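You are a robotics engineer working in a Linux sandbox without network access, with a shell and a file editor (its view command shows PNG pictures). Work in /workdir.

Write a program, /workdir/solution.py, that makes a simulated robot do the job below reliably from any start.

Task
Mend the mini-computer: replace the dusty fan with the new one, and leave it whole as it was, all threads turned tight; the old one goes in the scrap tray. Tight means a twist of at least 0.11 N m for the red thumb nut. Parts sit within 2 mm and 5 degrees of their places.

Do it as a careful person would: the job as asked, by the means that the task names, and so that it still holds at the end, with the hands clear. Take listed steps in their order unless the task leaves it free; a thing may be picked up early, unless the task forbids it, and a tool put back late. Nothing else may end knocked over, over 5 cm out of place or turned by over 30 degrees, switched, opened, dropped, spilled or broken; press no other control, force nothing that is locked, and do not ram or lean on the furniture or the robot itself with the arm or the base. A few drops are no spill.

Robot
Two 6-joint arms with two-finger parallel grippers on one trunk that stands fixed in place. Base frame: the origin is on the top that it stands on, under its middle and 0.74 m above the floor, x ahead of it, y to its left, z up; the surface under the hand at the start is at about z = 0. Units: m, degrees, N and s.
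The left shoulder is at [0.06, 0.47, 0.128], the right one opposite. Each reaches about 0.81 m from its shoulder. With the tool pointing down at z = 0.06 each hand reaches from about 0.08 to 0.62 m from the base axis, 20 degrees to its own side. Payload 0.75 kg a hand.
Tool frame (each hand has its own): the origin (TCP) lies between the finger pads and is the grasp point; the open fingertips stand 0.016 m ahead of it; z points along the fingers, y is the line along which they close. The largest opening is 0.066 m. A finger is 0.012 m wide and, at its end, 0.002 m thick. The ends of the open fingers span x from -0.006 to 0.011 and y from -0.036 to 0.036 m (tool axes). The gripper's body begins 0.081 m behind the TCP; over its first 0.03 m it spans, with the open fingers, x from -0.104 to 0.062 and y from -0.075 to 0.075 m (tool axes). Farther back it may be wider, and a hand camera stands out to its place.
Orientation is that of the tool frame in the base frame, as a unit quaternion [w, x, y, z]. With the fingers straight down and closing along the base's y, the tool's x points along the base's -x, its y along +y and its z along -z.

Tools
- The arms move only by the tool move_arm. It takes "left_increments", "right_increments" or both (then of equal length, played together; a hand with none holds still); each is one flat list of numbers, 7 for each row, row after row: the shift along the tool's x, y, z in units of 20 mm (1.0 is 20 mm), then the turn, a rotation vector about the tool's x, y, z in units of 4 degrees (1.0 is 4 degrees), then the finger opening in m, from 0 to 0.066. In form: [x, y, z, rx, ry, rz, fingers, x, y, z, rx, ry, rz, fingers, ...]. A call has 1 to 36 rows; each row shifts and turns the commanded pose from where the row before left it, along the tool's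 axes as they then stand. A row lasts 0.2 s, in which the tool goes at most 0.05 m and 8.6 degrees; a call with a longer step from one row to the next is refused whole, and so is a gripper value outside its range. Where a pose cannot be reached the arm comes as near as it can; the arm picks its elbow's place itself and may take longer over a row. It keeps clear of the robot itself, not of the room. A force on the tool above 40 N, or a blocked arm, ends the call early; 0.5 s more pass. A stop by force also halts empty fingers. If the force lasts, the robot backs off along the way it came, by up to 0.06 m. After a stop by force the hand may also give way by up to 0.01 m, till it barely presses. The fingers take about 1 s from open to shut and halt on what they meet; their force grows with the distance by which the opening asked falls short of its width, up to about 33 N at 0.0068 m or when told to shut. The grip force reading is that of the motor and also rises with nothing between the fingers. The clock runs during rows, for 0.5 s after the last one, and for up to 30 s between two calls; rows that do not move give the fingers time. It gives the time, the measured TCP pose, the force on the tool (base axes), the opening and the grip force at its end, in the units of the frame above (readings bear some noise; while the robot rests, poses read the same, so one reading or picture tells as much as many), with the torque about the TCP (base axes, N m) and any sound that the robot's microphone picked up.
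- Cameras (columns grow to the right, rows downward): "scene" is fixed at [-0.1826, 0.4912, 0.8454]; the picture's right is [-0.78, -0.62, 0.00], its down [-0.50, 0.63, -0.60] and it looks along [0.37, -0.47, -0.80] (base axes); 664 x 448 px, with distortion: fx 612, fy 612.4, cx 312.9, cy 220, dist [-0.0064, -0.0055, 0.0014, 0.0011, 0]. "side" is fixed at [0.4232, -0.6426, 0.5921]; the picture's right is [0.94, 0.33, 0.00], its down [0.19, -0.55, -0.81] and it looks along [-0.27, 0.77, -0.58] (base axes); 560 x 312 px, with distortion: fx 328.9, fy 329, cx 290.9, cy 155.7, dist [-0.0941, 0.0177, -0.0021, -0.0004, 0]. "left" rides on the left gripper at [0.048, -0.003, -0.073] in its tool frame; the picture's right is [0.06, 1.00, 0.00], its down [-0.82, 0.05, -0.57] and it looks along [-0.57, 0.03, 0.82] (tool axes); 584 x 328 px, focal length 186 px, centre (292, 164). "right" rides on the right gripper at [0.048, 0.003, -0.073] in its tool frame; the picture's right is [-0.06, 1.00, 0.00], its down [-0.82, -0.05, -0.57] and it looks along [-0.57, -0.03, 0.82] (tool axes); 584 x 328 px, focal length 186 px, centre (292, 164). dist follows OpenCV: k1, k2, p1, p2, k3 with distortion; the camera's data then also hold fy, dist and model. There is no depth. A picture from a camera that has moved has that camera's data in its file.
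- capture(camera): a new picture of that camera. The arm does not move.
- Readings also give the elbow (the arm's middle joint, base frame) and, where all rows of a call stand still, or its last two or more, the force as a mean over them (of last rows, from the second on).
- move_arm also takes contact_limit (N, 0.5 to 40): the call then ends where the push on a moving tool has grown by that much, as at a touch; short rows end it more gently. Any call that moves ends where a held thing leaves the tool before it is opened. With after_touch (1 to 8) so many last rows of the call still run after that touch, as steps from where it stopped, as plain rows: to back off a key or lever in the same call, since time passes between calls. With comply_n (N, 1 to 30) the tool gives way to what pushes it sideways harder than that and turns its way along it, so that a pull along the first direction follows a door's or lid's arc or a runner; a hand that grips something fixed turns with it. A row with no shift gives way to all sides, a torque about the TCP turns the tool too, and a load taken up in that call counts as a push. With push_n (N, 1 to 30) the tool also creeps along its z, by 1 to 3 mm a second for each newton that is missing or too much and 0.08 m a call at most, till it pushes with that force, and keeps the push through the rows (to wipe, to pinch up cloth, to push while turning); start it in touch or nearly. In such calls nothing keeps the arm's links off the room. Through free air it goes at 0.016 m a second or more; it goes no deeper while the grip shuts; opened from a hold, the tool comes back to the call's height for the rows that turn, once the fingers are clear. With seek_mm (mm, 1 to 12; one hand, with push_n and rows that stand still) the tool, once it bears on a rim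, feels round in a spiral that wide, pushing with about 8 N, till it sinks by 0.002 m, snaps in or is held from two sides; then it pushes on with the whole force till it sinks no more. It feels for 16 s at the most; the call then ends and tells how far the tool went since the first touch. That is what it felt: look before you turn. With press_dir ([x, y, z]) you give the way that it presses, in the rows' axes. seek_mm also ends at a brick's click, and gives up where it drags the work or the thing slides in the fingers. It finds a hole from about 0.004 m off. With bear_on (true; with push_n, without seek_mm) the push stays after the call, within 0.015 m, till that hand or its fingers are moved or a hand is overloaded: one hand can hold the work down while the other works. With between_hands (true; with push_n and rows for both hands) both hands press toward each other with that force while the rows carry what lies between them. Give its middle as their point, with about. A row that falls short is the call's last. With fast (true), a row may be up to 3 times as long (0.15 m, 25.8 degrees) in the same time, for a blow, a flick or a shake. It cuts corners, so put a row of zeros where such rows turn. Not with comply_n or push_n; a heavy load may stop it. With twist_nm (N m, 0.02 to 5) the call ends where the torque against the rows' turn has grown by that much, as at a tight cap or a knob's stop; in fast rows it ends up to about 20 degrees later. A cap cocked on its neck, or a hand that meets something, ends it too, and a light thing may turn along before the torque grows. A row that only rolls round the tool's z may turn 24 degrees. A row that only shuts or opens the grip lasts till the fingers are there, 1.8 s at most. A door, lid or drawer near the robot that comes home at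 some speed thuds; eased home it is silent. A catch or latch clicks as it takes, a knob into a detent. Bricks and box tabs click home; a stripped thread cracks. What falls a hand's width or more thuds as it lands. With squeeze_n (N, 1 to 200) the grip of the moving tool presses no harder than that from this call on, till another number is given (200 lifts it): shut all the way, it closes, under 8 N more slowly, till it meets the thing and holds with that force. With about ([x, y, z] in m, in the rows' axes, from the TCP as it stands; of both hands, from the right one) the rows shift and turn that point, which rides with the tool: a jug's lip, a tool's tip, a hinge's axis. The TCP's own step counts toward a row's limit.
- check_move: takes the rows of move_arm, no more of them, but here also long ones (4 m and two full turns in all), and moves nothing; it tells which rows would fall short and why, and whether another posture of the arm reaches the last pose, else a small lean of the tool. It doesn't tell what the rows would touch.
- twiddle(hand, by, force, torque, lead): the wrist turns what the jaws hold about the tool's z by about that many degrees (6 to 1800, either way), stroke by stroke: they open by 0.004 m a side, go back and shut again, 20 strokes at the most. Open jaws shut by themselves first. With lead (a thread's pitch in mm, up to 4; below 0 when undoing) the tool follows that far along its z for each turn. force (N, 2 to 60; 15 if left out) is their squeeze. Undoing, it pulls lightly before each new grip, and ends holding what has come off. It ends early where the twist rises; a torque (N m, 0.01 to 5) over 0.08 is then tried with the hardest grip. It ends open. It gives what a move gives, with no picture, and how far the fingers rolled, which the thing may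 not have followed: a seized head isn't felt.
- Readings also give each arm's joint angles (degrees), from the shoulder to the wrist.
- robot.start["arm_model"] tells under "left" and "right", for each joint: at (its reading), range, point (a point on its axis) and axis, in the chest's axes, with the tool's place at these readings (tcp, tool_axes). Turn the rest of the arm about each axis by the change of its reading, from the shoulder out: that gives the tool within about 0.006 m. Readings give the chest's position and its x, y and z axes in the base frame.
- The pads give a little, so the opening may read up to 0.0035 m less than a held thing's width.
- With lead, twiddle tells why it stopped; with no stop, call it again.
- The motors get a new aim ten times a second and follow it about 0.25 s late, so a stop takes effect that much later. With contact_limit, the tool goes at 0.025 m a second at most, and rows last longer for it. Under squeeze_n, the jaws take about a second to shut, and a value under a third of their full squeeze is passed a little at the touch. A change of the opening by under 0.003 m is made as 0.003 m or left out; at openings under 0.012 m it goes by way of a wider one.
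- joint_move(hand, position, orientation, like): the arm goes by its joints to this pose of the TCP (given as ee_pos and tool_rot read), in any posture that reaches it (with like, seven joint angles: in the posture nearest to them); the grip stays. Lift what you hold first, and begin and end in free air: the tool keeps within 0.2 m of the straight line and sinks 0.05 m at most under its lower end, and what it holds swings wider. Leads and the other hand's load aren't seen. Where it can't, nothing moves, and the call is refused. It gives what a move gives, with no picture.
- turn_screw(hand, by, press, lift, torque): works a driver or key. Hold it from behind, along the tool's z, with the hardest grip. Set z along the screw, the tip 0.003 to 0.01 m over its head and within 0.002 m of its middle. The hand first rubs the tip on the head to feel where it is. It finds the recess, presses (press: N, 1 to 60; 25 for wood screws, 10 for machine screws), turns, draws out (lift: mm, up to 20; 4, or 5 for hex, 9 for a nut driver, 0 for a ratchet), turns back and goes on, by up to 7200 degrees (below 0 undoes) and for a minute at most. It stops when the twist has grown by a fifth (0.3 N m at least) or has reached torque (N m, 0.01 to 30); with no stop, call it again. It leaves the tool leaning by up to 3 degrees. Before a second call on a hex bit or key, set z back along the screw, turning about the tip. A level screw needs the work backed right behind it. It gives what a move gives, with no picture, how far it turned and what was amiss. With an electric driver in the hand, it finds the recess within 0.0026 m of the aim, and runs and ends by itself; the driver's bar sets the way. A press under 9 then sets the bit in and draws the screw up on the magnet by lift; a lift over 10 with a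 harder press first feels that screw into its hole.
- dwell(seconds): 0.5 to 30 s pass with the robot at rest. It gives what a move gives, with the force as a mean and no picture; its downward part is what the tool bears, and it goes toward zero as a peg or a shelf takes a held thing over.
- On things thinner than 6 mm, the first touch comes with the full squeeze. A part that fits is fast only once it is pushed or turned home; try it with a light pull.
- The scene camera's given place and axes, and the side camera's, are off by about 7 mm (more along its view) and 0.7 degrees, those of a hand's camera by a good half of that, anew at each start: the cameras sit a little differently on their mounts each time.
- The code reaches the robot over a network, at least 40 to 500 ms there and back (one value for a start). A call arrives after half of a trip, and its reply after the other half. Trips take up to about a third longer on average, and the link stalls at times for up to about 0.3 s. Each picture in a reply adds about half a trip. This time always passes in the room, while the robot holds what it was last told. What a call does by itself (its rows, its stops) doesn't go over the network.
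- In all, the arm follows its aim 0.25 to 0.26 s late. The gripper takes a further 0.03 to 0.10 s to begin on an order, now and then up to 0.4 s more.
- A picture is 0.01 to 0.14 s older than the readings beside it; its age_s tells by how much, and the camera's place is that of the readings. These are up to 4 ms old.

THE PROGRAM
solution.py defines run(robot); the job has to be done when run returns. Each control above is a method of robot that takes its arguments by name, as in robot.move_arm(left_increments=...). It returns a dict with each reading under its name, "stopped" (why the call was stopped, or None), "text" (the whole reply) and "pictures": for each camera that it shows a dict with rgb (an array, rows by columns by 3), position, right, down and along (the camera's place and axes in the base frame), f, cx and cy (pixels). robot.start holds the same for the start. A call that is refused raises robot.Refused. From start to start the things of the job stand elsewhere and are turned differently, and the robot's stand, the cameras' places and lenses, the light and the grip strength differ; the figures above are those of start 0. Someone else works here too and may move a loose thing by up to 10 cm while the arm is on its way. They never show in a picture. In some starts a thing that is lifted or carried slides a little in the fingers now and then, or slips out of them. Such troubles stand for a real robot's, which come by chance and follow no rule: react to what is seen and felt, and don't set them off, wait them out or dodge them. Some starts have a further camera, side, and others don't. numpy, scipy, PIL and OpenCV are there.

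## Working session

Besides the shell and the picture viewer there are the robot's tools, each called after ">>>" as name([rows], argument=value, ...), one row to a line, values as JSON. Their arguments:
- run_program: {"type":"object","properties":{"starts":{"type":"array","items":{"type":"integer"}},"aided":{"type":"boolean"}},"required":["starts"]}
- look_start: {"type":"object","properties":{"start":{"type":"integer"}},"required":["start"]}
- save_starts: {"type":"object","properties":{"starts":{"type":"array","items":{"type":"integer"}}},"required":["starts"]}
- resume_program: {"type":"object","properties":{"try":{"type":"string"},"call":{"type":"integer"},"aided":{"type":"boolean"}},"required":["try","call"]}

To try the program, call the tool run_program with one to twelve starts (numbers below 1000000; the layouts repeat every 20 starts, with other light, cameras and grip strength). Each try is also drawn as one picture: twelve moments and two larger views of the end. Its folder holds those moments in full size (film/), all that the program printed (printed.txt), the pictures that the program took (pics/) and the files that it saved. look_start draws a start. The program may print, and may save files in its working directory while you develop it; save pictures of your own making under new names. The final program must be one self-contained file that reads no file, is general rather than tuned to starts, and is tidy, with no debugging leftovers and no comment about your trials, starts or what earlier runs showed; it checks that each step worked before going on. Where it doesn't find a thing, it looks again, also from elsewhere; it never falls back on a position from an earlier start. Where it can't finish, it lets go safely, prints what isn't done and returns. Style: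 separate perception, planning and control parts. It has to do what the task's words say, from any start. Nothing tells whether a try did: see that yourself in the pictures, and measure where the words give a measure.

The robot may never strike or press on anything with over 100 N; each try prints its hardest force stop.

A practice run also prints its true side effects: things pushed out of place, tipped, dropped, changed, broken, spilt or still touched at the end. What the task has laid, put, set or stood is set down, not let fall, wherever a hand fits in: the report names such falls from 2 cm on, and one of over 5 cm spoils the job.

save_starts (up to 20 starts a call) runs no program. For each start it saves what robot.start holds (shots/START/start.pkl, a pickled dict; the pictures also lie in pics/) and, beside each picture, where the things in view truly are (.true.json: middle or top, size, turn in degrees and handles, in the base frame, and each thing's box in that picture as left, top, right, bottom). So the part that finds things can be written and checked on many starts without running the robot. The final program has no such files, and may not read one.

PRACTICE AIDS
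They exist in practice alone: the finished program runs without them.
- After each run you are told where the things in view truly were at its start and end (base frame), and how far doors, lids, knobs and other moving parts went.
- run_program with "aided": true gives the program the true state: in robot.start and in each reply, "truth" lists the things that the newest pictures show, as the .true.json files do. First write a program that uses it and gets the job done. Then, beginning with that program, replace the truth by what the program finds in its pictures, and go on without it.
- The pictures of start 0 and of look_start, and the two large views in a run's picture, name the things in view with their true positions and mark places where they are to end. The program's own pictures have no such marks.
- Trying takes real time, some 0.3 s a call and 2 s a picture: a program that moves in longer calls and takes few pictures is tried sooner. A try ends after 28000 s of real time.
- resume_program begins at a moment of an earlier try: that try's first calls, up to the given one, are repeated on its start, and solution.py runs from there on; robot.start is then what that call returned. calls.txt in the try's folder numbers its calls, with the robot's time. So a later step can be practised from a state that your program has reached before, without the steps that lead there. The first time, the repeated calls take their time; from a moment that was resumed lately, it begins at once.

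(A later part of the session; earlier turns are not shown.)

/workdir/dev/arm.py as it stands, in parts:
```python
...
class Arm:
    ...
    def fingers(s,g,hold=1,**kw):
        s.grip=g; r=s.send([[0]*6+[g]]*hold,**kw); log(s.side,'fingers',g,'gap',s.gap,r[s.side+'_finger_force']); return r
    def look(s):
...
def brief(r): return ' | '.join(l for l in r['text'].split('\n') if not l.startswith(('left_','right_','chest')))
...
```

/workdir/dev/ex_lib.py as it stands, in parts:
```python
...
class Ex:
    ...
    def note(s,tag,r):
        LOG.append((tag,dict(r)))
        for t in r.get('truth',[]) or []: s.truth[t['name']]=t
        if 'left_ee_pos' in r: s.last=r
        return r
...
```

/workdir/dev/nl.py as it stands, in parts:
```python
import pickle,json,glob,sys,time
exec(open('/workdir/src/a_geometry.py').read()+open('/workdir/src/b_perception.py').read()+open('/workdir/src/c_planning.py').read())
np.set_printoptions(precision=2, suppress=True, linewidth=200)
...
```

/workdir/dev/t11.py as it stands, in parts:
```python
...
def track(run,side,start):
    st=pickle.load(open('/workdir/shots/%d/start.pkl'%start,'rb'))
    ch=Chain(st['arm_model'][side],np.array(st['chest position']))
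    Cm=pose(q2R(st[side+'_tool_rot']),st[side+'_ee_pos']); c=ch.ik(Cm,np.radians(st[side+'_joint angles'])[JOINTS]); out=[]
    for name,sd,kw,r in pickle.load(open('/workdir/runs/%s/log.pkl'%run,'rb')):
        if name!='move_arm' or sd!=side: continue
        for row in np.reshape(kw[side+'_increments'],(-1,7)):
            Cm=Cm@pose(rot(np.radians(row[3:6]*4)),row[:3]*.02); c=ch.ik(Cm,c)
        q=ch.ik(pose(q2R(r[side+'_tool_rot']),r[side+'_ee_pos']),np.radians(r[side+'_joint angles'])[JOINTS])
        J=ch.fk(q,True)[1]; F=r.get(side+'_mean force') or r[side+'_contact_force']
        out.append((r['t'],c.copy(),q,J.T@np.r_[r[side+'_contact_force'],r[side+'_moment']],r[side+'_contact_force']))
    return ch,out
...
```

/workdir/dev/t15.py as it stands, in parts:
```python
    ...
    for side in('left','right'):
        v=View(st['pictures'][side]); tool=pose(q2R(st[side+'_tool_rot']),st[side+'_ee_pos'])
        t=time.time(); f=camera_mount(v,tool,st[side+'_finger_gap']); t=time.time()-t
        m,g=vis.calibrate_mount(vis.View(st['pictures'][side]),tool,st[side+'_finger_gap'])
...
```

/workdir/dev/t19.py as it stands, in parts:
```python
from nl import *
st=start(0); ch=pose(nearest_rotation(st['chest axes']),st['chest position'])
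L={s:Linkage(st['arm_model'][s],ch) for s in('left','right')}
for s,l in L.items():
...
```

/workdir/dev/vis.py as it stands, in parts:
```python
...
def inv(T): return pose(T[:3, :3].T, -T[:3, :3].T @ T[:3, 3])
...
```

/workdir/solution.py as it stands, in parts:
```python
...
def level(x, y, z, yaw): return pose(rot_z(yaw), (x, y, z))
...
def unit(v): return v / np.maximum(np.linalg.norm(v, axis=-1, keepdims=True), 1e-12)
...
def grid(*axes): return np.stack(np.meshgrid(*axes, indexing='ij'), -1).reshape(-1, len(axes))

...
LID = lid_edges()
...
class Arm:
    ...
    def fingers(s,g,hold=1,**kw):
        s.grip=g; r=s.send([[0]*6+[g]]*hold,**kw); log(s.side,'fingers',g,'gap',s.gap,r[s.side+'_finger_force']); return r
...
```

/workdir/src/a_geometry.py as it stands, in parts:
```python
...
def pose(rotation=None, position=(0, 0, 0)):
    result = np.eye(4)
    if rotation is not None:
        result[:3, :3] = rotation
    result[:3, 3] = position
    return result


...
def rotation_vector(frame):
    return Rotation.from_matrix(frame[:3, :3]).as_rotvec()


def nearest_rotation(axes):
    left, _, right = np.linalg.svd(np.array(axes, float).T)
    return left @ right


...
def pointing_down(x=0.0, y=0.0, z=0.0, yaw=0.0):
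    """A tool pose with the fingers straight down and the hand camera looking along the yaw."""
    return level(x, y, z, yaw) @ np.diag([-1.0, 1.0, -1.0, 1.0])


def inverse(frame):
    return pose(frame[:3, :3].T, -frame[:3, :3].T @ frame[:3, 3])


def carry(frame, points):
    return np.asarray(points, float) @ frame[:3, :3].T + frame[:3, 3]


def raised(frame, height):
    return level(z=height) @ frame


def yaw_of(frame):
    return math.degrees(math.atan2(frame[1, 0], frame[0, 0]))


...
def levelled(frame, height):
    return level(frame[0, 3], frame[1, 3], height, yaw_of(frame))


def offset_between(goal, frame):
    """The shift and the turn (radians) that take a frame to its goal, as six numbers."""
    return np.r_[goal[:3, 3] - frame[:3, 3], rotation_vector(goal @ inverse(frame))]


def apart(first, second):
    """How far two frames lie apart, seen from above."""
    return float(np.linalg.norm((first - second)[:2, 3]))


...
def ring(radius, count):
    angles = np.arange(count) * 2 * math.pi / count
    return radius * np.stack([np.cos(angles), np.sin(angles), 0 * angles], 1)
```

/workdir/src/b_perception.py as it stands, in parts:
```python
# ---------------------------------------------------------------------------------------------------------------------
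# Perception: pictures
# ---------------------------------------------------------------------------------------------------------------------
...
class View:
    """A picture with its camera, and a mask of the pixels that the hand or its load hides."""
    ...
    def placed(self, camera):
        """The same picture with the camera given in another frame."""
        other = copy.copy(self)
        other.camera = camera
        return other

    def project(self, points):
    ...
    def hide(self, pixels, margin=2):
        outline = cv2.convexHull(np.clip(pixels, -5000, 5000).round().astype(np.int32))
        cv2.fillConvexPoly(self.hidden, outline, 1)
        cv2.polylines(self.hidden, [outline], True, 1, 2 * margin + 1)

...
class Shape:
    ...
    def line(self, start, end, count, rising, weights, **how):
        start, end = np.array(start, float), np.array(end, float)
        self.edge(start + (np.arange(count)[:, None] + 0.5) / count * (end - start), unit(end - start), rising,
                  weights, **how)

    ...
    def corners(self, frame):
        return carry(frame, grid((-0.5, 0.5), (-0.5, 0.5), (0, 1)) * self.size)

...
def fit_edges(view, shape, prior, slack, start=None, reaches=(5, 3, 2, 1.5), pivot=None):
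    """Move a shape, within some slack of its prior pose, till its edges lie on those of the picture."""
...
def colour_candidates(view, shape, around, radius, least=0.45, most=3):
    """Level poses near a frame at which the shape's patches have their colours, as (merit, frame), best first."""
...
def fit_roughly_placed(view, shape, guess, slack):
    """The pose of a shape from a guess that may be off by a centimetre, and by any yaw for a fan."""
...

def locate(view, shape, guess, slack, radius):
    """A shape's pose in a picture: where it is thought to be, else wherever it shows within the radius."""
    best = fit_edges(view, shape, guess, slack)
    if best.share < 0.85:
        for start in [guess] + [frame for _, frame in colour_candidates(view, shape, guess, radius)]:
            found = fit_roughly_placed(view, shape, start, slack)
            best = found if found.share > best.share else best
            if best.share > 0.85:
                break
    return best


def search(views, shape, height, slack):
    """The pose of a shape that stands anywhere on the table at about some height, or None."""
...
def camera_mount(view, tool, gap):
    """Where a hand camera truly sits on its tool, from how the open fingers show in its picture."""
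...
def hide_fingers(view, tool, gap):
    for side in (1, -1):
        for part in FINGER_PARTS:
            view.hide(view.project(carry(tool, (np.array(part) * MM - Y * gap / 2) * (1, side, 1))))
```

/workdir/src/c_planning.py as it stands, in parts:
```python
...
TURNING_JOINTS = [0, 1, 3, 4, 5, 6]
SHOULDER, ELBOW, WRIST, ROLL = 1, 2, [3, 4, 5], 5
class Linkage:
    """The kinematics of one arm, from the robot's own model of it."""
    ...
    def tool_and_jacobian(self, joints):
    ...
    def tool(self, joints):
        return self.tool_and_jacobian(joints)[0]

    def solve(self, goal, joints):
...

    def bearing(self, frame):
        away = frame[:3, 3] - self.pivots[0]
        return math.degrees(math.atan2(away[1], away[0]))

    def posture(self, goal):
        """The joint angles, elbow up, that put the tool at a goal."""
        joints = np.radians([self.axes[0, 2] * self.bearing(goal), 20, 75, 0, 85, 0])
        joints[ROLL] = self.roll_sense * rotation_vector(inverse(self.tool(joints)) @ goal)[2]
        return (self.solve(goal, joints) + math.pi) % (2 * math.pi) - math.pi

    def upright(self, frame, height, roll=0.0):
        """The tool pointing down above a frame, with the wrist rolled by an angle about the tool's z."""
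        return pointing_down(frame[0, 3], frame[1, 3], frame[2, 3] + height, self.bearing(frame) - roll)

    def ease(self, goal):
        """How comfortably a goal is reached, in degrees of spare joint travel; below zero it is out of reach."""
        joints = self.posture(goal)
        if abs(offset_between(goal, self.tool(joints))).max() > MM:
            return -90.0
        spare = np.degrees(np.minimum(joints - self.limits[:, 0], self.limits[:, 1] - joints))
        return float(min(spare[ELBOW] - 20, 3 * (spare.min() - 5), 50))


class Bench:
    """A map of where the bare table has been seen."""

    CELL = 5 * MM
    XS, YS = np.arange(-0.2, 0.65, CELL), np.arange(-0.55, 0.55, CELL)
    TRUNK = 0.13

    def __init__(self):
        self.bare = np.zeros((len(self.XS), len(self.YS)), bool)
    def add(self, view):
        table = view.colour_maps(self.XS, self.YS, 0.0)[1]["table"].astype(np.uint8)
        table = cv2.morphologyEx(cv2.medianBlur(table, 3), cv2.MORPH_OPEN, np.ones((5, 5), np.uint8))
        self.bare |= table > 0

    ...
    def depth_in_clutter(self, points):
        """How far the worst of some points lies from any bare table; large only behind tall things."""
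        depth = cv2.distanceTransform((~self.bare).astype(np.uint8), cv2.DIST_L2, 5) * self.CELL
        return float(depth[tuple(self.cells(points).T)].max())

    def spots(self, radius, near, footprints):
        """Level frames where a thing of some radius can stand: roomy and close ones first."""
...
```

View /workdir/pics/z.png

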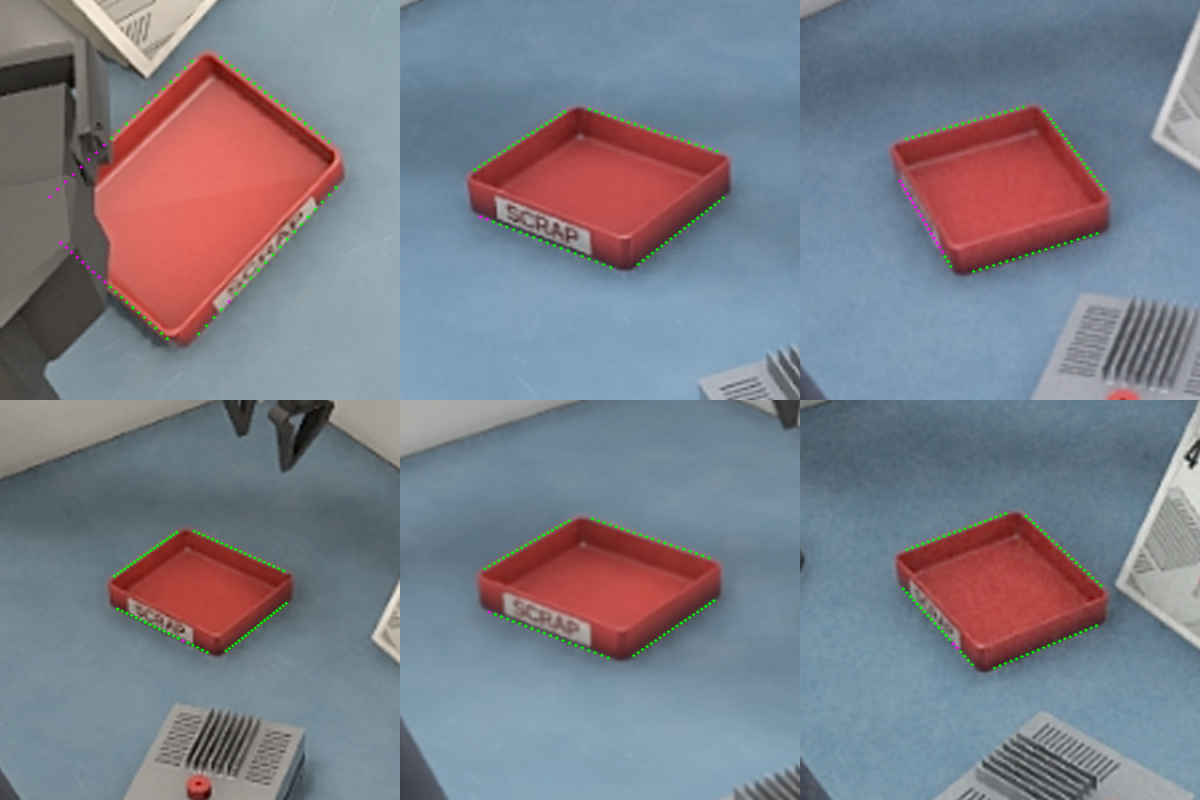

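```bash
cd /workdir; cat > src/d_control.py <<'E'
# ---------------------------------------------------------------------------------------------------------------------
# Control
# ---------------------------------------------------------------------------------------------------------------------

Tolerance = namedtuple("Tolerance", "across height turn")
ROUGH, NEAR, FINE = Tolerance(10 * MM, 10 * MM, 3.0), Tolerance(2 * MM, 2.5 * MM, 1.2), Tolerance(0.8 * MM, 1.3 * MM, 0.8)
Load = namedtuple("Load", "part frame")


class Setback(Exception):
    """Something did not turn out as planned; the job looks again and retries."""


class Arm:
    """One arm with its gripper and camera.

    Its joints stick, so each command leads its joint by the friction last met in that direction. Its readings are
    off by nearly constant joint offsets, which it learns by looking at things that stand level on the table.
    """

    OPEN = 0.066
    LEAD = np.radians([[0.08, 0.6, 0.45, 0.08, 0.1, 0.06], [-0.08, -1.5, -0.3, -0.08, -0.1, -0.06]])
    LEAD_RANGE = np.radians([0.25, 1.3, 0.8, 0.5, 0.6, 0.5])

    def __init__(self, robot, side):
        start = robot.start
        self.robot, self.side = robot, side
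        self.linkage = Linkage(start["arm_model"][side],
                               pose(nearest_rotation(start["chest axes"]), start["chest position"]))
        self.offset, self.doubt = np.zeros(6), np.diag(np.radians([1.3, 0.6, 0.6, 3.0, 1.5, 2.7]) ** 2)
        self.lead, self.opening = self.LEAD.copy(), self.OPEN
        self.mount = self.load = None
        self.read(start)
        self.resync()

    def read(self, reply):
        self.reply = {name[len(self.side) + 1:]: value for name, value in reply.items() if name.startswith(self.side)}
        self.gap = self.reply["finger_gap"]
        self.reading = pose(Rotation.from_quat(np.roll(self.reply["tool_rot"], -1)).as_matrix(), self.reply["ee_pos"])
        self.joints = self.linkage.solve(self.reading, np.radians(self.reply["joint angles"])[TURNING_JOINTS])
        self.tool, self.jacobian = self.linkage.tool_and_jacobian(self.joints + self.offset)
        self.time = reply["t"]  # dev

    def resync(self):
        """Set the robot's commanded pose to the measured one."""
        self.command = self.joints
        try:
            self.read(self.robot.joint_move(hand=self.side, position=self.reply["ee_pos"],
                                            orientation=self.reply["tool_rot"], like=self.reply["joint angles"]))
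        except self.robot.Refused:
            note("resync refused")  # dev
            self.read(self.robot.dwell(seconds=0.5))

    # Seeing

    def look(self):
        """A picture from the hand, with the fingers and the load masked."""
        view = View(self.robot.capture(camera=self.side)["pictures"][self.side])
        mount = self.mount
        if mount is None:
            found = camera_mount(view, self.reading, self.gap)
            mount = self.mount = found.frame if found.share > 0.7 else None
            note("mount", found.share, found.frame)  # dev
        if mount is None:
            mount = inverse(self.reading) @ view.camera
        view.camera = self.tool @ mount
        hide_fingers(view, self.tool, self.gap)
        keep(self, view)  # dev
        if self.load:
            self.follow_load(view.placed(mount))
            view.hide(view.project(self.load.part.shape.corners(self.tool @ self.load.frame)))
        return view

    def follow_load(self, view):
        part, frame = self.load
        found = locate(view, part.shape, frame, part.play, radius=0, enough=0.55)
        note("held", part.shape.name, round(found.share, 2), found.count, found.frame)  # dev
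        if found.share > 0.4:
            self.load = Load(part, found.frame)

    def learn_level(self, frame):
        """Refine the joint offsets by a thing seen at this pose that truly stands level; gives its corrected pose."""
        arm, jacobian = frame[:3, 3] - self.tool[:3, 3], self.jacobian
        effect = np.array([jacobian[2] + arm[1] * jacobian[3] - arm[0] * jacobian[4], jacobian[3], jacobian[4]])
        error = np.r_[-frame[2, 3], np.cross(frame[:3, 2], Z)[:2]]
        doubt = self.doubt + np.eye(6) * math.radians(0.05) ** 2
        gain = doubt @ effect.T @ np.linalg.inv(effect @ doubt @ effect.T + np.diag([0.5 * MM, 0.002, 0.002]) ** 2)
        relative = inverse(self.tool) @ frame
        self.offset, self.doubt = self.offset + gain @ error, doubt - gain @ effect @ doubt
        self.tool, self.jacobian = self.linkage.tool_and_jacobian(self.joints + self.offset)
        return self.tool @ relative

    # Moving

    def play(self, commands, **options):
        """Take the commanded pose through these joint angles, a row each."""
        poses = [self.linkage.tool(joints) for joints in [self.command, *commands]]
        steps = [inverse(before) @ after for before, after in zip(poses, poses[1:])]
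        rows = [[*step[:3, 3] / 0.02, *np.degrees(rotation_vector(step)) / 4, self.opening] for step in steps]
        for first in range(0, len(rows), 36):
            increments = [float(number) for row in rows[first:first + 36] for number in row]
            reply = self.robot.move_arm(**{self.side + "_increments": increments}, **options)
            self.read(reply)
            if reply["stopped"] or "out of reach" in reply["text"]:
                note(brief(reply))  # dev
                self.resync()
                raise Setback(f"the {self.side} arm stopped short: {reply['stopped'] or 'out of reach'}")
        self.command = commands[-1]

    def steer(self, change, pace):
        """Take up the friction, then turn the joints by these angles with the tool on a straight line."""
        way, moving, before = (change < 0).astype(int), abs(change) > 2e-4, self.joints
        lead = self.lead[way, range(6)]
        first = np.where(moving, before + 0.8 * lead, self.command)
        last = np.where(moving, before + change + lead, self.command)
        self.play(self.linkage.path(self.command, first, 0.03) + self.linkage.path(first, last, pace) + [last] * 2)
        usual = self.LEAD[way, range(6)]
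        met = np.clip(self.command - self.joints, usual - self.LEAD_RANGE, usual + self.LEAD_RANGE)
        self.lead[way, range(6)] = np.where(moving, met, lead)

    def go(self, goal, tolerance=ROUGH, pace=0.035):
        if self.linkage.ease(goal) < -15:
            raise Setback(f"the {self.side} arm cannot reach there")
        target = self.linkage.posture(goal) - self.offset
        scale = np.r_[tolerance.across, tolerance.across, tolerance.height, np.radians([tolerance.turn] * 3)]
        for count in range(6):
            effect, change = self.jacobian / scale[:, None], target - self.joints
            if np.linalg.norm(effect @ change) < 1.3:
                break
            self.steer(with_fewest_joints(effect, change), pace)
        note("go", count, goal[:3, 3] / MM, "err", offset_between(goal, self.tool), lead=self)  # dev

    def rise_to(self, height):
        if self.tool[2, 3] < height - 5 * MM:
            self.go(raised(self.tool, height - self.tool[2, 3]), ROUGH._replace(height=4 * MM), pace=0.015)

    def fly(self, goal, clearance):
        """Go to a pose from above, crossing the table no lower than the clearance."""
        if apart(goal, self.tool) > 0.012 or abs(offset_between(goal, self.tool)[3:]).max() > 0.15:
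            self.rise_to(clearance)
            self.go(raised(goal, max(0.0, clearance - goal[2, 3])))
        self.go(goal)

    def above(self, frame, height):
        """The pose that points down at a frame from some height with the wrist rolled as it is."""
        return pointing_down(*frame[:3, 3] + height * Z, yaw_of(self.tool) + 180)

    def roll(self, angle, speed=22.0):
        """Turn the tool about its own z; positive is clockwise seen from above."""
        count = max(1, math.ceil(abs(angle) / speed))
        turn = np.eye(6)[ROLL] * self.linkage.roll_sense * math.radians(angle)
        self.play([self.command + turn * min(1, (row + 1) / count) for row in range(count + 1)])

    def rolled(self):
        return self.linkage.roll_sense * math.degrees(self.joints[ROLL])

    def relax(self):
        """Put each command in the middle of its friction, so that the arm neither presses nor creeps."""
        self.play(self.linkage.path(self.command, self.joints + self.lead.mean(0), 0.03))

    def aim(self, point, target, turn=0.0):
        """Set the wrist so that sinking takes a point of the load to a target, and turn the load about the vertical.

        The wrist is shaken into place with a dying swing, which beats its friction. Gives the miss that is left.
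        """
        held = carry(inverse(self.tool), point)
        yaw = yaw_of(self.tool) + turn
        for count in range(4):
            point, used = carry(self.tool, held), [SHOULDER] + WRIST
            shifts = self.jacobian[:3] + np.cross(self.jacobian[3:].T, point - self.tool[:3, 3]).T
            turn = math.radians((yaw - yaw_of(self.tool) + 180) % 360 - 180)
            change = np.zeros(6)
            change[used] = np.linalg.solve(np.vstack([shifts, self.jacobian[5]])[:, used], np.r_[target - point, turn])
            change[SHOULDER] = 0
            miss = np.linalg.norm(shifts @ change)
            note("aim", count, "miss", shifts @ change / MM, "turn", math.degrees(turn))  # dev
            if count == 3 or (miss < 0.25 * MM and abs(turn) < 0.006):
                return miss
            swing, centre = np.zeros(6), self.command.copy()
            swing[WRIST], centre[WRIST] = math.radians(1), (self.joints + change)[WRIST]
            sizes = np.repeat([0.45, -0.4, 0.33, -0.26, 0.2, -0.14, 0.08, -0.04, 0.0], 2)
            self.play(self.linkage.path(self.command, centre, 0.01) + [centre + size * swing for size in sizes])

    def lean(self):
        """By how many degrees the shoulder's command bears down beyond its friction."""
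        return math.degrees((self.command - self.joints - self.lead[0])[SHOULDER])

    def sink(self, height, lean=1.0, straight=False):
        """Lower the tool to a height by the shoulder, or till it bears on something; tells whether it got there."""
        while self.tool[2, 3] > height and self.lean() < lean:
            lever, command = -self.jacobian[2, SHOULDER], self.command.copy()
            step = min(self.tool[2, 3] - height + 2 * MM, 5 * MM) / lever
            command[SHOULDER] += step - math.radians(min(0.0, self.lean() + 0.3))
            if straight and self.lean() < 0.5:
                command[WRIST] -= np.linalg.lstsq(self.jacobian[[0, 1, 5]][:, WRIST],
                                                  self.jacobian[[0, 1, 5], SHOULDER] * step, rcond=None)[0]
            self.play(self.linkage.path(self.command, command, 3 * MM) + [command])
            note("sink", self.tool[:3, 3] / MM, "to", height / MM, "lean", self.lean(), self.reply["contact_force"])  # dev
        return self.tool[2, 3] <= height

    def stir(self, radius):
        """Move the tool round a widening and narrowing spiral by the wrist, to find a hole or settle a part."""
        lateral = np.linalg.pinv(self.jacobian[[0, 1, 5]][:, WRIST])[:, :2]
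        commands = np.tile(self.command, (36, 1))
        sizes = radius * np.interp(np.arange(36), [0, 24, 34], [0.2, 1, 0])
        commands[:, WRIST] += sizes[:, None] * np.tile(ring(1, 9)[:, :2], (4, 1)) @ lateral.T
        self.play(list(commands))
        note("stir", radius / MM, self.tool[:3, 3] / MM, "lean", self.lean())  # dev

    # Gripping

    def open(self, opening=OPEN):
        self.load = None
        if abs(opening - self.opening) > MM:
            self.opening = opening
            self.play([self.command] * 2)

    def shut(self, squeeze):
        self.opening = 0.0
        self.play([self.command] * 2, squeeze_n=squeeze)
        note("shut", self.gap / MM, self.reply["finger_force"], self.tool[:3, 3] / MM)  # dev

    def holds(self, width):
        return self.opening == 0 and -4.5 * MM < self.gap - width < 2.5 * MM


E
python3 - <<'E'
p='/workdir/src/c_planning.py'; s=open(p).read()
s=s.replace('''    def bearing(self, frame):''','''    def path(self, first, last, pace):
        """Joint angles, one set a row, that take the tool along a straight line and ease in and out."""
        poses = [self.tool(first + (last - first) * share) for share in np.linspace(0, 1, 9)]
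        turn = sum(np.linalg.norm(offset_between(*pair)[3:]) for pair in zip(poses, poses[1:]))
        start, way = poses[0][:3, 3], (poses[-1] - poses[0])[:3, 3]
        count = math.ceil(max(np.linalg.norm(way) / pace, math.degrees(turn) / 7.5, 0.1))
        speeds = np.r_[0.25, 0.75, np.ones(count - 2), 0.75, 0.25] if count > 2 else np.ones(count)
        result = []
        for share in np.cumsum(speeds) / speeds.sum():
            joints = first + (last - first) * share
            result.append(self.solve(pose(self.tool(joints)[:3, :3], start + way * share), joints))
        return result

    def bearing(self, frame):''')
s=s.replace('''class Bench:''','''def with_fewest_joints(effect, change):
    """A change of joint angles with much the same effect that spares the big, sticky joints where it can."""
    for used in (WRIST, [0] + WRIST, [ELBOW] + WRIST, [0, ELBOW] + WRIST):
        smaller = np.zeros(6)
        smaller[used] = np.linalg.lstsq(effect[:, used], effect @ change, rcond=None)[0]
        if np.linalg.norm(effect @ (change - smaller)) < 0.7:
            return smaller
    return change


class Bench:''')
open(p,'w').write(s)
p='/workdir/src/b_perception.py'; s=open(p).read()
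s=s.replace('''def locate(view, shape, guess, slack, radius):
    """A shape's pose in a picture: where it is thought to be, else wherever it shows within the radius."""
    best = fit_edges(view, shape, guess, slack)
    if best.share < 0.85:
        for start in [guess] + [frame for _, frame in colour_candidates(view, shape, guess, radius)]:
            found = fit_roughly_placed(view, shape, start, slack)
            best = found if found.share > best.share else best
            if best.share > 0.85:
                break
    return best
''','''def locate(view, shape, guess, slack, radius, enough=0.85):
    """A shape's pose in a picture: where it is thought to be, else wherever it shows within the radius."""
    best = fit_edges(view, shape, guess, slack)
    if best.share < enough:
        elsewhere = colour_candidates(view, shape, guess, radius) if radius else []
        for start in [guess] + [frame for _, frame in elsewhere]:
            found = fit_roughly_placed(view, shape, start, slack)
            best = found if found.share > best.share else best
            if best.share > enough:
                break
    return best
''')
open(p,'w').write(s)
E
```

```text
(no output)
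```

```bash
cd /workdir; head -5 runs/009_start0/calls.txt; tail -3 runs/009_start0/calls.txt; cat >> src/c_planning.py <<'E'
class Part:
    """How a part is held, and where it belongs in the computer's frame.

    It meets its pins or stud with its `guide` point when it is `entry` above its seat. `play` is how far it may lie
    from where it is thought to be in the fingers.
    """

    def __init__(self, shape, seat, grips, width, opening, squeeze, play, entry, guide=(0, 0, 0)):
        self.shape, self.seat, self.grips, self.play = shape, seat, grips, play
        self.width, self.opening, self.squeeze, self.entry, self.guide = width, opening, squeeze, entry, guide

    def variants(self, frame):
        """The poses of the part that are as good as this one."""
        return [frame @ level(yaw=yaw) for yaw in range(0, 360, self.shape.symmetry or 30)]


def fan_part(shape):
    return Part(shape, level(x=-0.016, z=0.023), [pointing_down(z=0.020)], width=0.050, opening=0.066, squeeze=18,
                play=Slack((3 * MM, MM, 2 * MM), (2, 4, 2)), entry=0.012)


THE_OLD_FAN, THE_NEW_FAN = fan_part(OLD_FAN), fan_part(NEW_FAN)
THE_LID = Part(LID, level(z=0.027), [pointing_down(-0.008, 0, 0.042, 180), pointing_down(-0.022, 0, 0.042, 0)],
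               width=0.043, opening=0.060, squeeze=30, play=Slack((3 * MM, MM, 2 * MM), (2, 4, 2)), entry=0.010,
               guide=(0.040, 0, 0.021))
THE_NUT = Part(NUT, level(x=0.040, z=0.054), [pointing_down(z=0.0215)], width=0.020, opening=0.036, squeeze=20,
               play=Slack((3 * MM, MM, 0.2 * MM), (0.5, 0.5, 0.5)), entry=0.004)


E
cat > src/e_job.py <<'E'
# ---------------------------------------------------------------------------------------------------------------------
# The job
# ---------------------------------------------------------------------------------------------------------------------

LOOSE, LEANING = Slack(15 * MM, (5, 5, 10)), Slack((15 * MM, 15 * MM, 8 * MM), (12, 12, 15))
STANDING, ON_TABLE = Slack((20 * MM, 20 * MM, MM), (1, 1, 20)), Slack((10 * MM, 10 * MM, 0.2 * MM), (0.2, 0.2, 10))
LOOKING_HEIGHT, CLEARANCE = 0.14, 0.115
STROKE, PITCH = 320, 0.7 * MM


class Job:
    def __init__(self, robot):
        self.robot = robot
        self.arms = [Arm(robot, side) for side in ("left", "right")]
        self.out = list(self.arms)
        self.calibrated = []
        self.bench = Bench()
        self.where = {}
        self.fitted = {THE_NUT, THE_LID, THE_OLD_FAN}

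    # Finding things

    def computer_look(self):
        """The shape that shows where the computer is in its present state, and its pose in the computer's frame."""
        if THE_LID in self.fitted:
            return CLOSED_LID if THE_NUT in self.fitted else LID, THE_LID.seat
        return CASE, np.eye(4)

    def fixed_views(self):
        cameras = [name for name in ("scene", "side") if name in self.robot.start["pictures"]]
        return [View(self.robot.capture(camera=name)["pictures"][name]) for name in cameras]

    def more_views(self):
        """Pictures of the table, batch by batch: from the fixed cameras, then from the hands as they look round."""
        self.use(None)
        yield self.fixed_views()
        for x, y in ((0.25, 0.2), (0.1, 0.25)):
            for arm in self.arms:
                spot = level(x, y * np.sign(arm.linkage.pivots[0, 1]))
                self.use(arm)
                for roll in (0, 120, -120):
                    arm.fly(arm.linkage.upright(spot, 0.24, roll), 0.24)
                    yield [arm.look()]

    def spot_in(self, views, shape):
        seen, seat = self.computer_look() if shape is CASE else (shape, np.eye(4))
        leans = shape in (NEW_FAN, OLD_FAN)
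        frame = search(views, seen, 0.006 if leans else seat[2, 3], LEANING if leans else STANDING)
        note("spot", shape.name, frame)  # dev
        if frame is not None:
            self.where[shape] = frame if leans else levelled(frame, 0)

    def place_of(self, shape):
        """Where a thing was last seen; a lost one is looked for."""
        if shape not in self.where:
            for views in self.more_views():
                self.spot_in(views, shape)
                if shape in self.where:
                    break
            else:
                raise Setback(f"the {shape.name} is nowhere to be seen")
        return self.where[shape]

    def survey(self):
        views = [View(picture) for name, picture in self.robot.start["pictures"].items() if name in ("scene", "side")]
        for shape in (CASE, NEW_FAN, SCRAP_TRAY):
            self.spot_in(views, shape)
        self.use(None)
        for view in views + self.fixed_views():
            self.bench.add(view)

    def sight(self, arm, shape, seen, seat, slack, least):
        """A thing's pose in a new picture from a hand; if it does not show, its place is forgotten."""
        view = arm.look()
        self.bench.add(view)
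        found = locate(view, seen, self.where.pop(shape) @ seat, slack, radius=0.13, enough=least + 0.15)
        note("see", seen.name, round(found.share, 2), found.count, found.frame, truth=view)  # dev
        if found.share < least:
            raise Setback(f"the {shape.name} is not where it was")
        return found.frame @ inverse(seat)

    def see_computer(self, arm):
        frame = self.sight(arm, CASE, *self.computer_look(), LOOSE, least=0.7)
        self.where[CASE] = levelled(arm.learn_level(frame), 0)
        note("offset", np.degrees(arm.offset), self.where[CASE])  # dev
        return self.where[CASE]

    def see(self, arm, part):
        if part in self.fitted:
            return self.see_computer(arm) @ part.seat
        slack = ON_TABLE if part is THE_NUT else LEANING
        frame = self.sight(arm, part.shape, part.shape, np.eye(4), slack, least=0.45 if part is THE_OLD_FAN else 0.6)
        self.where[part.shape] = frame
        return frame

    def pose_of(self, part):
        return self.place_of(CASE) @ part.seat if part in self.fitted else self.place_of(part.shape)

    # Choosing hands, grips and spots

    def use(self, arm):
        """Take the other arms out of the way."""
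        for other in self.out:
            if other is not arm:
                spot = level(0.25, 0.4 * np.sign(other.linkage.pivots[0, 1]))
                other.fly(other.linkage.upright(spot, 0.22), 0.18)
        self.out = [arm] if arm else []

    def comfort(self, arm, goal):
        """Rates a tool pose: well within reach, the gripper's body away from tall things, and the wrist unwound."""
        body = carry(goal, grid((-0.104, 0.062), (-0.06, 0.06), [-0.09]))
        clutter = max(0.0, self.bench.depth_in_clutter(body) - 0.06)
        roll = abs(math.degrees(arm.linkage.posture(goal)[ROLL]))
        ease = arm.linkage.ease(goal)
        return ease if ease < 5 else max(5.0, min(ease, 35) - 150 * clutter - 0.03 * roll)

    def poses_for(self, part, frame, in_case):
        """The equal poses of a part; in the case the fingers have room only on a fan's left and right."""
        return part.variants(frame)[::2 if in_case and part.shape.symmetry == 90 else 1]

    def rating(self, arm, part, grip, frame, in_case):
        return max(self.comfort(arm, place @ grip) for place in self.poses_for(part, frame, in_case))

    def free_spot(self, part, grip, arms, near):
        """A pose on the bare table where these arms can all handle a part."""
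        footprints = [shape.corners(frame) for shape, frame in self.where.items() if shape is not part.shape]
        radius = np.linalg.norm(part.shape.size[:2]) / 2 + (0.01 if part is THE_LID else 0.035)
        for least in (20, 5):
            for spot in self.bench.spots(radius, near, footprints)[:400]:
                tools = [arm.linkage.upright(spot, grip[2, 3]) for arm in arms]
                if all(arm.linkage.ease(tool) >= least for arm, tool in zip(arms, tools)):
                    return levelled(level(yaw=yaw_of(tools[0] @ inverse(grip))), 0) + pose(0 * np.eye(3), spot[:3, 3]) - pose(0 * np.eye(3))
        raise Setback(f"there is no room to put the {part.shape.name} down")

    # Handling parts

    def calibrate(self, arm):
        """Let an arm learn its own error from the computer, from as near as it comes."""
        if arm not in self.calibrated:
            case = self.place_of(CASE)
            back = unit((arm.linkage.pivots[0] - case[:3, 3]) * (1, 1, 0))
            views = [arm.linkage.upright(pose(None, case[:3, 3] + back * step), LOOKING_HEIGHT + 0.01)
                     for step in np.arange(0.02, 0.4, 0.02)]
            self.use(arm)
            arm.fly(next(goal for goal in views if arm.linkage.ease(goal) > 5), LOOKING_HEIGHT)
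            self.see_computer(arm)
            self.calibrated.append(arm)

    def pick_up(self, arm, part, grip):
        self.calibrate(arm)
        frame = self.pose_of(part)
        self.use(arm)
        arm.open()
        for standoff, tolerance in ((0.09, ROUGH), (0.05, NEAR), (0.025, NEAR)):
            frame = max(self.poses_for(part, frame, part in self.fitted), key=lambda place: self.comfort(
                arm, place @ grip) - (standoff < 0.09) * 20 * abs(offset_between(place @ grip, arm.tool)[5]))
            goal = frame @ grip @ level(z=-standoff)
            arm.fly(goal, CLEARANCE) if tolerance is ROUGH or apart(goal, arm.tool) > 0.03 else None
            arm.go(goal, tolerance, pace=0.015)
            frame = self.see(arm, part)
        frame = min(part.variants(frame), key=lambda place: abs(offset_between(place @ grip, arm.tool)[5]))
        arm.open(part.opening)
        arm.go(frame @ grip, FINE, pace=0.006)
        arm.relax()
        arm.shut(part.squeeze)
        if not arm.holds(part.width):
            raise Setback(f"the fingers missed the {part.shape.name}")
        self.take(arm, part, frame)

    def take(self, arm, part, frame):
        held = inverse(arm.tool) @ frame
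        held[1, 3] = 0.0
        arm.load = Load(part, held)
        arm.go(raised(arm.tool, 0.02), ROUGH._replace(height=4 * MM), pace=0.004)
        self.fitted.discard(part)
        self.where[part.shape] = frame
        arm.rise_to(CLEARANCE)
        self.check_load(arm)
        arm.look()

    def check_load(self, arm):
        if not arm.holds(arm.load.part.width):
            raise Setback(f"the {arm.load.part.shape.name} slipped from the fingers")

    def let_go(self, arm, opening):
        part, held = arm.load
        arm.relax()
        self.where[part.shape] = arm.tool @ held
        arm.open(opening)
        arm.go(raised(arm.tool, 0.03), ROUGH._replace(height=5 * MM), pace=0.008)
        arm.rise_to(CLEARANCE)

    def set_down(self, arm, place):
        """Lower the load till the table or a tray bears it, and let go."""
        part = arm.load.part
        arm.fly(raised(place @ inverse(arm.load.frame), 0.045), CLEARANCE)
        self.check_load(arm)
        arm.look()
        goal = place @ inverse(arm.load.frame)
        arm.go(raised(goal, 0.010), NEAR, pace=0.008)
        arm.sink(goal[2, 3] - 0.008, lean=0.8)
        if arm.tool[2, 3] > goal[2, 3] + 0.006:
            raise Setback(f"something lies where the {part.shape.name} was to go")
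        self.let_go(arm, min(Arm.OPEN, part.width + 0.012))
        self.where[part.shape] = levelled(self.where[part.shape], place[2, 3])

    def set_aside(self, arm, other=None):
        part, held = arm.load
        self.set_down(arm, self.free_spot(part, inverse(held), [arm] + ([other] if other else []), arm.tool))

    def fetch(self, part, goal=None, in_case=False):
        """Get a part into a hand that also reaches its goal, by way of the table if need be; gives that arm."""
        options = [(arm, grip) for grip in part.grips for arm in self.arms]
        for _ in range(2):
            frame = self.pose_of(part)
            here = np.array([self.rating(arm, part, grip, frame, part in self.fitted) for arm, grip in options])
            there = here if goal is None else np.array([self.rating(arm, part, grip, goal, in_case) for arm, grip in options])
            both = np.minimum(here, there) - [12 * (grip is not part.grips[0]) for _, grip in options]
            note("fetch", part.shape.name, here, there)  # dev
            best = int(both.argmax() if both.max() >= 5 else here.argmax())
            arm, grip = options[best]
            self.pick_up(arm, part, grip)
            if there[best] >= 5 or there[best] == there.max():
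                return arm
            self.set_aside(arm, options[int(there.argmax())][0])
        raise Setback(f"no hand can take the {part.shape.name} where it belongs")

    def lower_into_place(self, arm, seat):
        """Thread the load onto its pins or stud from just above them, and lower it to its seat."""
        part, held = arm.load
        load = arm.tool @ held
        turn = 0.0 if part is THE_NUT else math.degrees(offset_between(seat, load)[5])
        arm.aim(carry(load, part.guide), carry(raised(seat, part.entry), part.guide), turn)
        seated = arm.tool[2, 3] + seat[2, 3] - (arm.tool @ held)[2, 3]
        note("seated at", seated / MM)  # dev
        for radius in (1.5 * MM, 2.5 * MM, 3.5 * MM, None):
            if arm.sink(seated + max(part.entry - 4 * MM, 2 * MM)):
                break
            if radius is None:
                raise Setback(f"the {part.shape.name} did not go on")
            arm.stir(radius)
        for radius in (MM, 2 * MM, None):
            arm.sink(seated - 4 * MM, straight=True)
            if arm.tool[2, 3] < seated + 1.5 * MM or radius is None:
                break
            arm.stir(radius)
        note("placed", inverse(self.where[CASE]) @ arm.tool @ held)  # dev

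    def hover(self, arm, seat_of, look):
        """Bring the load to just above its pins or stud; gives the pose of its seat."""
        part = arm.load.part
        seat = seat_of(self.where[CASE])
        arm.fly(raised(seat @ inverse(arm.load.frame), 0.05), CLEARANCE)
        for height, tolerance in ((0.022, NEAR), (0.005, NEAR), (None, None)):
            self.check_load(arm)
            seat = seat_of(self.see_computer(arm)) if look else (arm.look(), seat)[1]
            if height:
                arm.go(raised(seat @ inverse(arm.load.frame), part.entry + height), tolerance, pace=0.008)
        return seat

    # The thumb nut

    def grip_nut(self, arm, roll, height, squeeze):
        """Take hold of the nut on its stud, with the wrist rolled to an angle and on the stud's axis."""
        arm.open(THE_NUT.opening)
        arm.roll(roll - arm.rolled())
        nut = self.see_computer(arm) @ level(x=THE_NUT.seat[0, 3], z=height)
        arm.go(arm.above(nut, THE_NUT.grips[0][2, 3]), FINE, pace=0.006)
        arm.relax()
        arm.shut(squeeze)
        if not arm.holds(THE_NUT.width):
            raise Setback("the fingers missed the thumb nut")
        return nut

    def reach_nut(self, roll):
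        nut = self.pose_of(THE_NUT)
        arm = max(self.arms, key=lambda arm: arm.linkage.ease(arm.linkage.upright(nut, 0.02)))
        self.calibrate(arm)
        arm.fly(arm.linkage.upright(self.pose_of(THE_NUT), 0.07), CLEARANCE)
        arm.roll(roll - arm.rolled())
        for height in (0.06, 0.042):
            arm.go(arm.above(self.see(arm, THE_NUT), height), NEAR, pace=0.012)
        return arm

    # The steps

    def take_nut_off(self):
        if THE_NUT not in self.fitted:
            return
        arm = self.reach_nut(STROKE / 2)
        for stroke in range(14):
            nut = self.grip_nut(arm, STROKE / 2, min(0.050 + stroke * PITCH * STROKE / 360, 0.054), squeeze=15)
            arm.roll(-STROKE)
            note("stroke", stroke, inverse(self.where[CASE]) @ arm.tool, arm.reply["moment"])  # dev
            if stroke >= 7:
                break
        self.take(arm, THE_NUT, levelled(level(yaw=yaw_of(arm.tool) + 180), 0) + pose(0 * np.eye(3), raised(nut, PITCH / 2)[:3, 3]) - pose(0 * np.eye(3)))
        self.set_aside(arm)

    def take_lid_off(self):
        if THE_LID in self.fitted:
            self.set_aside(self.fetch(THE_LID))

    def scrap_old_fan(self):
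        arm = self.fetch(THE_OLD_FAN, self.place_of(SCRAP_TRAY))
        for height in (0.17, 0.12):
            tray = self.where[SCRAP_TRAY]
            goals = [raised(place, height) @ THE_OLD_FAN.grips[0] for place in THE_OLD_FAN.variants(tray)[1::2]]
            arm.fly(max(goals, key=lambda goal: self.comfort(arm, goal)), CLEARANCE)
            self.where[SCRAP_TRAY] = levelled(self.sight(arm, SCRAP_TRAY, SCRAP_TRAY, np.eye(4), STANDING, least=0.5), 0)
        places = THE_OLD_FAN.variants(raised(self.where[SCRAP_TRAY], 0.003))
        self.set_down(arm, min(places, key=lambda place: abs(offset_between(place, arm.tool @ arm.load.frame)[5])))
        self.see(arm, THE_OLD_FAN)

    def fit_new_fan(self):
        part = THE_NEW_FAN
        arm = self.fetch(part, self.place_of(CASE) @ part.seat, in_case=True)
        yaw = max((0, 180), key=lambda yaw: self.comfort(arm, self.where[CASE] @ part.seat @ level(yaw=yaw) @ part.grips[0]))
        seat = self.hover(arm, lambda case: case @ part.seat @ level(yaw=yaw), look=True)
        self.lower_into_place(arm, seat)
        self.let_go(arm, Arm.OPEN)
        case = self.see_computer(arm)
        note("fan sits", inverse(case) @ self.see(arm, part))  # dev
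        self.fitted.add(part)

    def put_lid_on(self):
        part = THE_LID
        seat = self.place_of(CASE) @ part.seat
        arm = max(self.arms, key=lambda arm: min(self.rating(arm, part, part.grips[0], frame, False) for frame in (seat, self.pose_of(part))))
        self.use(arm)
        arm.fly(raised(seat @ part.grips[0], 0.04), CLEARANCE)
        for height in (0.03, 0.02):
            arm.go(raised(self.see_computer(arm) @ part.seat @ part.grips[0], height), NEAR)
        self.see_computer(arm)
        self.pick_up(arm, part, part.grips[0])
        seat = self.hover(arm, lambda case: case @ part.seat, look=False)
        self.lower_into_place(arm, seat)
        self.let_go(arm, part.opening)
        note("lid sits", inverse(self.where[CASE]) @ self.see(arm, part))  # dev
        self.fitted.add(part)

    def put_nut_on(self):
        part = THE_NUT
        arm = self.fetch(part, self.place_of(CASE) @ part.seat)
        arm.fly(arm.linkage.upright(self.where[CASE] @ part.seat, 0.065), CLEARANCE)
        arm.roll(-STROKE / 2 - arm.rolled())
        yaw = yaw_of(arm.tool @ arm.load.frame)
        seat = self.hover(arm, lambda case: level(*(case @ part.seat)[:3, 3], yaw), look=True)
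        self.lower_into_place(arm, seat)

    def tighten_nut(self):
        arm = self.out[0]
        arm.relax()
        arm.roll(STROKE)
        arm.load = None
        self.fitted.add(THE_NUT)
        for stroke in range(1, 5):
            self.grip_nut(arm, -STROKE / 2, 0.054 - stroke * PITCH * STROKE / 360, squeeze=6)
            arm.roll(STROKE)
            note("stroke", stroke, inverse(self.where[CASE]) @ arm.tool, arm.reply["moment"], math.degrees((arm.command - arm.joints)[ROLL]))  # dev

    def steps(self):
        return [self.survey, self.take_nut_off, self.take_lid_off, self.scrap_old_fan, self.fit_new_fan, self.put_lid_on,
                self.put_nut_on, self.tighten_nut]


def run(robot):
    job = Job(robot)
    for step in job.steps():
        checkpoint(job, step.__name__)  # dev
        step()
E
cat > dev/hooks.py <<'E'


import pickle, traceback, time as _time
np.set_printoptions(precision=2, suppress=True, linewidth=220)
_OUT = open('out.txt', 'w'); _VIEWS = []; _STATE = dict(calls=0, t=0.0, truth=[])
def _show(a):
    if isinstance(a, np.ndarray) and a.shape == (4, 4):
        R = a @ np.diag([-1.0, 1, -1, 1]) if a[2, 2] < 0 else a
        tilt = np.degrees(np.cross(Z, R[:3, 2]))[:2]
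        return '<%.1f %.1f %.1f y%.1f t%.1f,%.1f>' % (*a[:3, 3] / MM, yaw_of(R), *tilt)
    if isinstance(a, np.ndarray) and a.shape == (6,) and abs(a).max() < 0.5 and _STATE.get('err'):
        return str(np.r_[a[:3] / MM, np.degrees(a[3:])])
    if isinstance(a, (float, np.floating)): return '%.2f' % a
    return str(a)
def note(*a, lead=None, truth=None):
    _STATE['err'] = any(isinstance(x, str) and x == 'err' for x in a)
    s = ' '.join(_show(x) for x in a)
    if lead is not None: s = lead.side[0] + ' ' + s + ' cj %s' % np.degrees(lead.command - lead.joints)
    if truth is not None: s += ' v%d' % (len(_VIEWS) - 1)
    print('%d %.0f %s' % (_STATE['calls'], _STATE['t'], s), file=_OUT, flush=True)
def brief(r): return ' | '.join(l for l in r['text'].split('\n') if not l.startswith(('left_', 'right_', 'chest', 'truth')))[:400]
def keep(arm, view):
    _VIEWS.append(dict(picture=_STATE['picture'], camera=view.camera, tool=arm.tool.copy(), gap=arm.gap, mount=arm.mount, side=arm.side, call=_STATE['calls'],
                       joints=arm.joints.copy(), offset=arm.offset.copy(), load=arm.load and (arm.load.part.shape.name, arm.load.frame), truth=_STATE['truth']))
class Counting:
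    def __init__(s, robot): s._robot = robot; s.start = robot.start; s.Refused = robot.Refused
    def __getattr__(s, name):
        def call(**kw):
            _STATE['calls'] += 1
            r = getattr(s._robot, name)(**kw)
            if 't' in r: _STATE['t'] = r['t']
            if name == 'capture': _STATE['picture'] = r['pictures'][kw['camera']]; _STATE['truth'] = r.get('truth', [])
            return r
        return call
_NAMED = lambda: {k: v for k, v in globals().items() if isinstance(v, (Shape, Part))}
class _P(pickle.Pickler):
    def persistent_id(s, o):
        if isinstance(o, Counting): return 'robot'
        if isinstance(o, (Shape, Part)): return next(k for k, v in _NAMED().items() if v is o)
        if isinstance(o, type) and o.__name__ in globals() and globals()[o.__name__] is o and o.__module__ == __name__: return o.__name__
class _U(pickle.Unpickler):
    def persistent_load(s, k): return _STATE['robot'] if k == 'robot' else globals()[k]
def checkpoint(job, name):
    note('=== ' + name)
    try:
        with open('ck_%s.pkl' % name, 'wb') as f: _P(f).dump((job, _STATE['calls']))
    except Exception as e: note('checkpoint failed', e)
def restore(robot, run, name):
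    with open('/workdir/runs/%s/ck_%s.pkl' % (run, name), 'rb') as f: job, _STATE['calls'] = _U(f).load()
    robot.start.setdefault('pictures', {}).update(scene=None, side=None)
    return job
_run = run
def run(robot):
    robot = _STATE['robot'] = Counting(robot); t0 = _time.time()
    try: (experiment if 'experiment' in globals() else _run)(robot)
    except Exception: note(traceback.format_exc()); print(traceback.format_exc()[-300:])
    finally:
        note('end; real', _time.time() - t0); pickle.dump(_VIEWS, open('views.pkl', 'wb'))
E
cat > dev/build.py <<'E'
"""build.py final | dev [experiment.py]"""
import sys,glob,re
src=''.join(open(f).read().rstrip('\n')+'\n\n\n' for f in sorted(glob.glob('/workdir/src/*.py'))).rstrip('\n')+'\n'
if sys.argv[1]=='final': src=''.join(l for l in src.splitlines(True) if not l.rstrip().endswith('# dev'))
else: src+=open('/workdir/dev/hooks.py').read()+''.join(open(f).read() for f in sys.argv[2:])
compile(src,'solution.py','exec'); open('/workdir/solution.py','w').write(src); print(len(src.splitlines()),'lines')
E
python3 dev/build.py dev
```

```text
1 2.8 s move_arm
2 5.0 s move_arm
3 5.0 s capture
4 7.0 s move_arm
5 8.3 s move_arm
120 193.1 s move_arm
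121 193.2 s capture
122 195.0 s move_arm
1323 lines
```

>>> run_program(starts=[0], aided=true)

```text
start 0: the program ran to its end; ended at 193 s after 108 calls; force stops 0; side effects: none; picture: runs/013_start0/film.png
truly, at the start (base frame, m): mini-computer middle [0.189, 0.007, 0.029], turned -31.0 degrees; new fan middle [0.368, -0.213, 0.014], turned -68.0 degrees; finned lid middle [0.189, 0.007, 0.046], turned -31.0 degrees; red thumb nut middle [0.223, -0.014, 0.058], turned -31.0 degrees; scrap top [0.265, 0.32, 0.004], turned -103.0 degrees; scrap tray middle [0.265, 0.32, 0.014], turned -103.0 degrees; mini-computer leaflet middle [0.52, 0.062, 0.133], turned -89.0 degrees; new parts tray middle [0.292, -0.18, 0.008], turned -76.0 degrees
truly, at the end (base frame, m): mini-computer middle [0.189, 0.007, 0.029], turned -31.0 degrees; new fan middle [0.368, -0.213, 0.014], turned -68.0 degrees; finned lid middle [0.151, -0.063, 0.041], turned -47.0 degrees; red thumb nut middle [0.292, 0.118, 0.008], turned -160.0 degrees; dusty fan middle [0.175, 0.015, 0.029], turned -30.0 degrees; scrap top [0.265, 0.32, 0.004], turned -103.0 degrees; new parts tray middle [0.292, -0.18, 0.008], turned -76.0 degrees; scrap tray middle [0.265, 0.32, 0.014], turned -103.0 degrees; mini-computer leaflet middle [0.52, 0.062, 0.133], turned -89.0 degrees
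^^^^^^^^^^^^
  File "solution.py", line 775, in play
    raise Setback(f"the {self.side} arm stopped short: {reply['stopped'] or 'out of reach'}")
<run_path>.Setback: the right arm stopped short: stopped in row 9 (right hand): the held thing left the tool; the commanded pose is now the measured one
```

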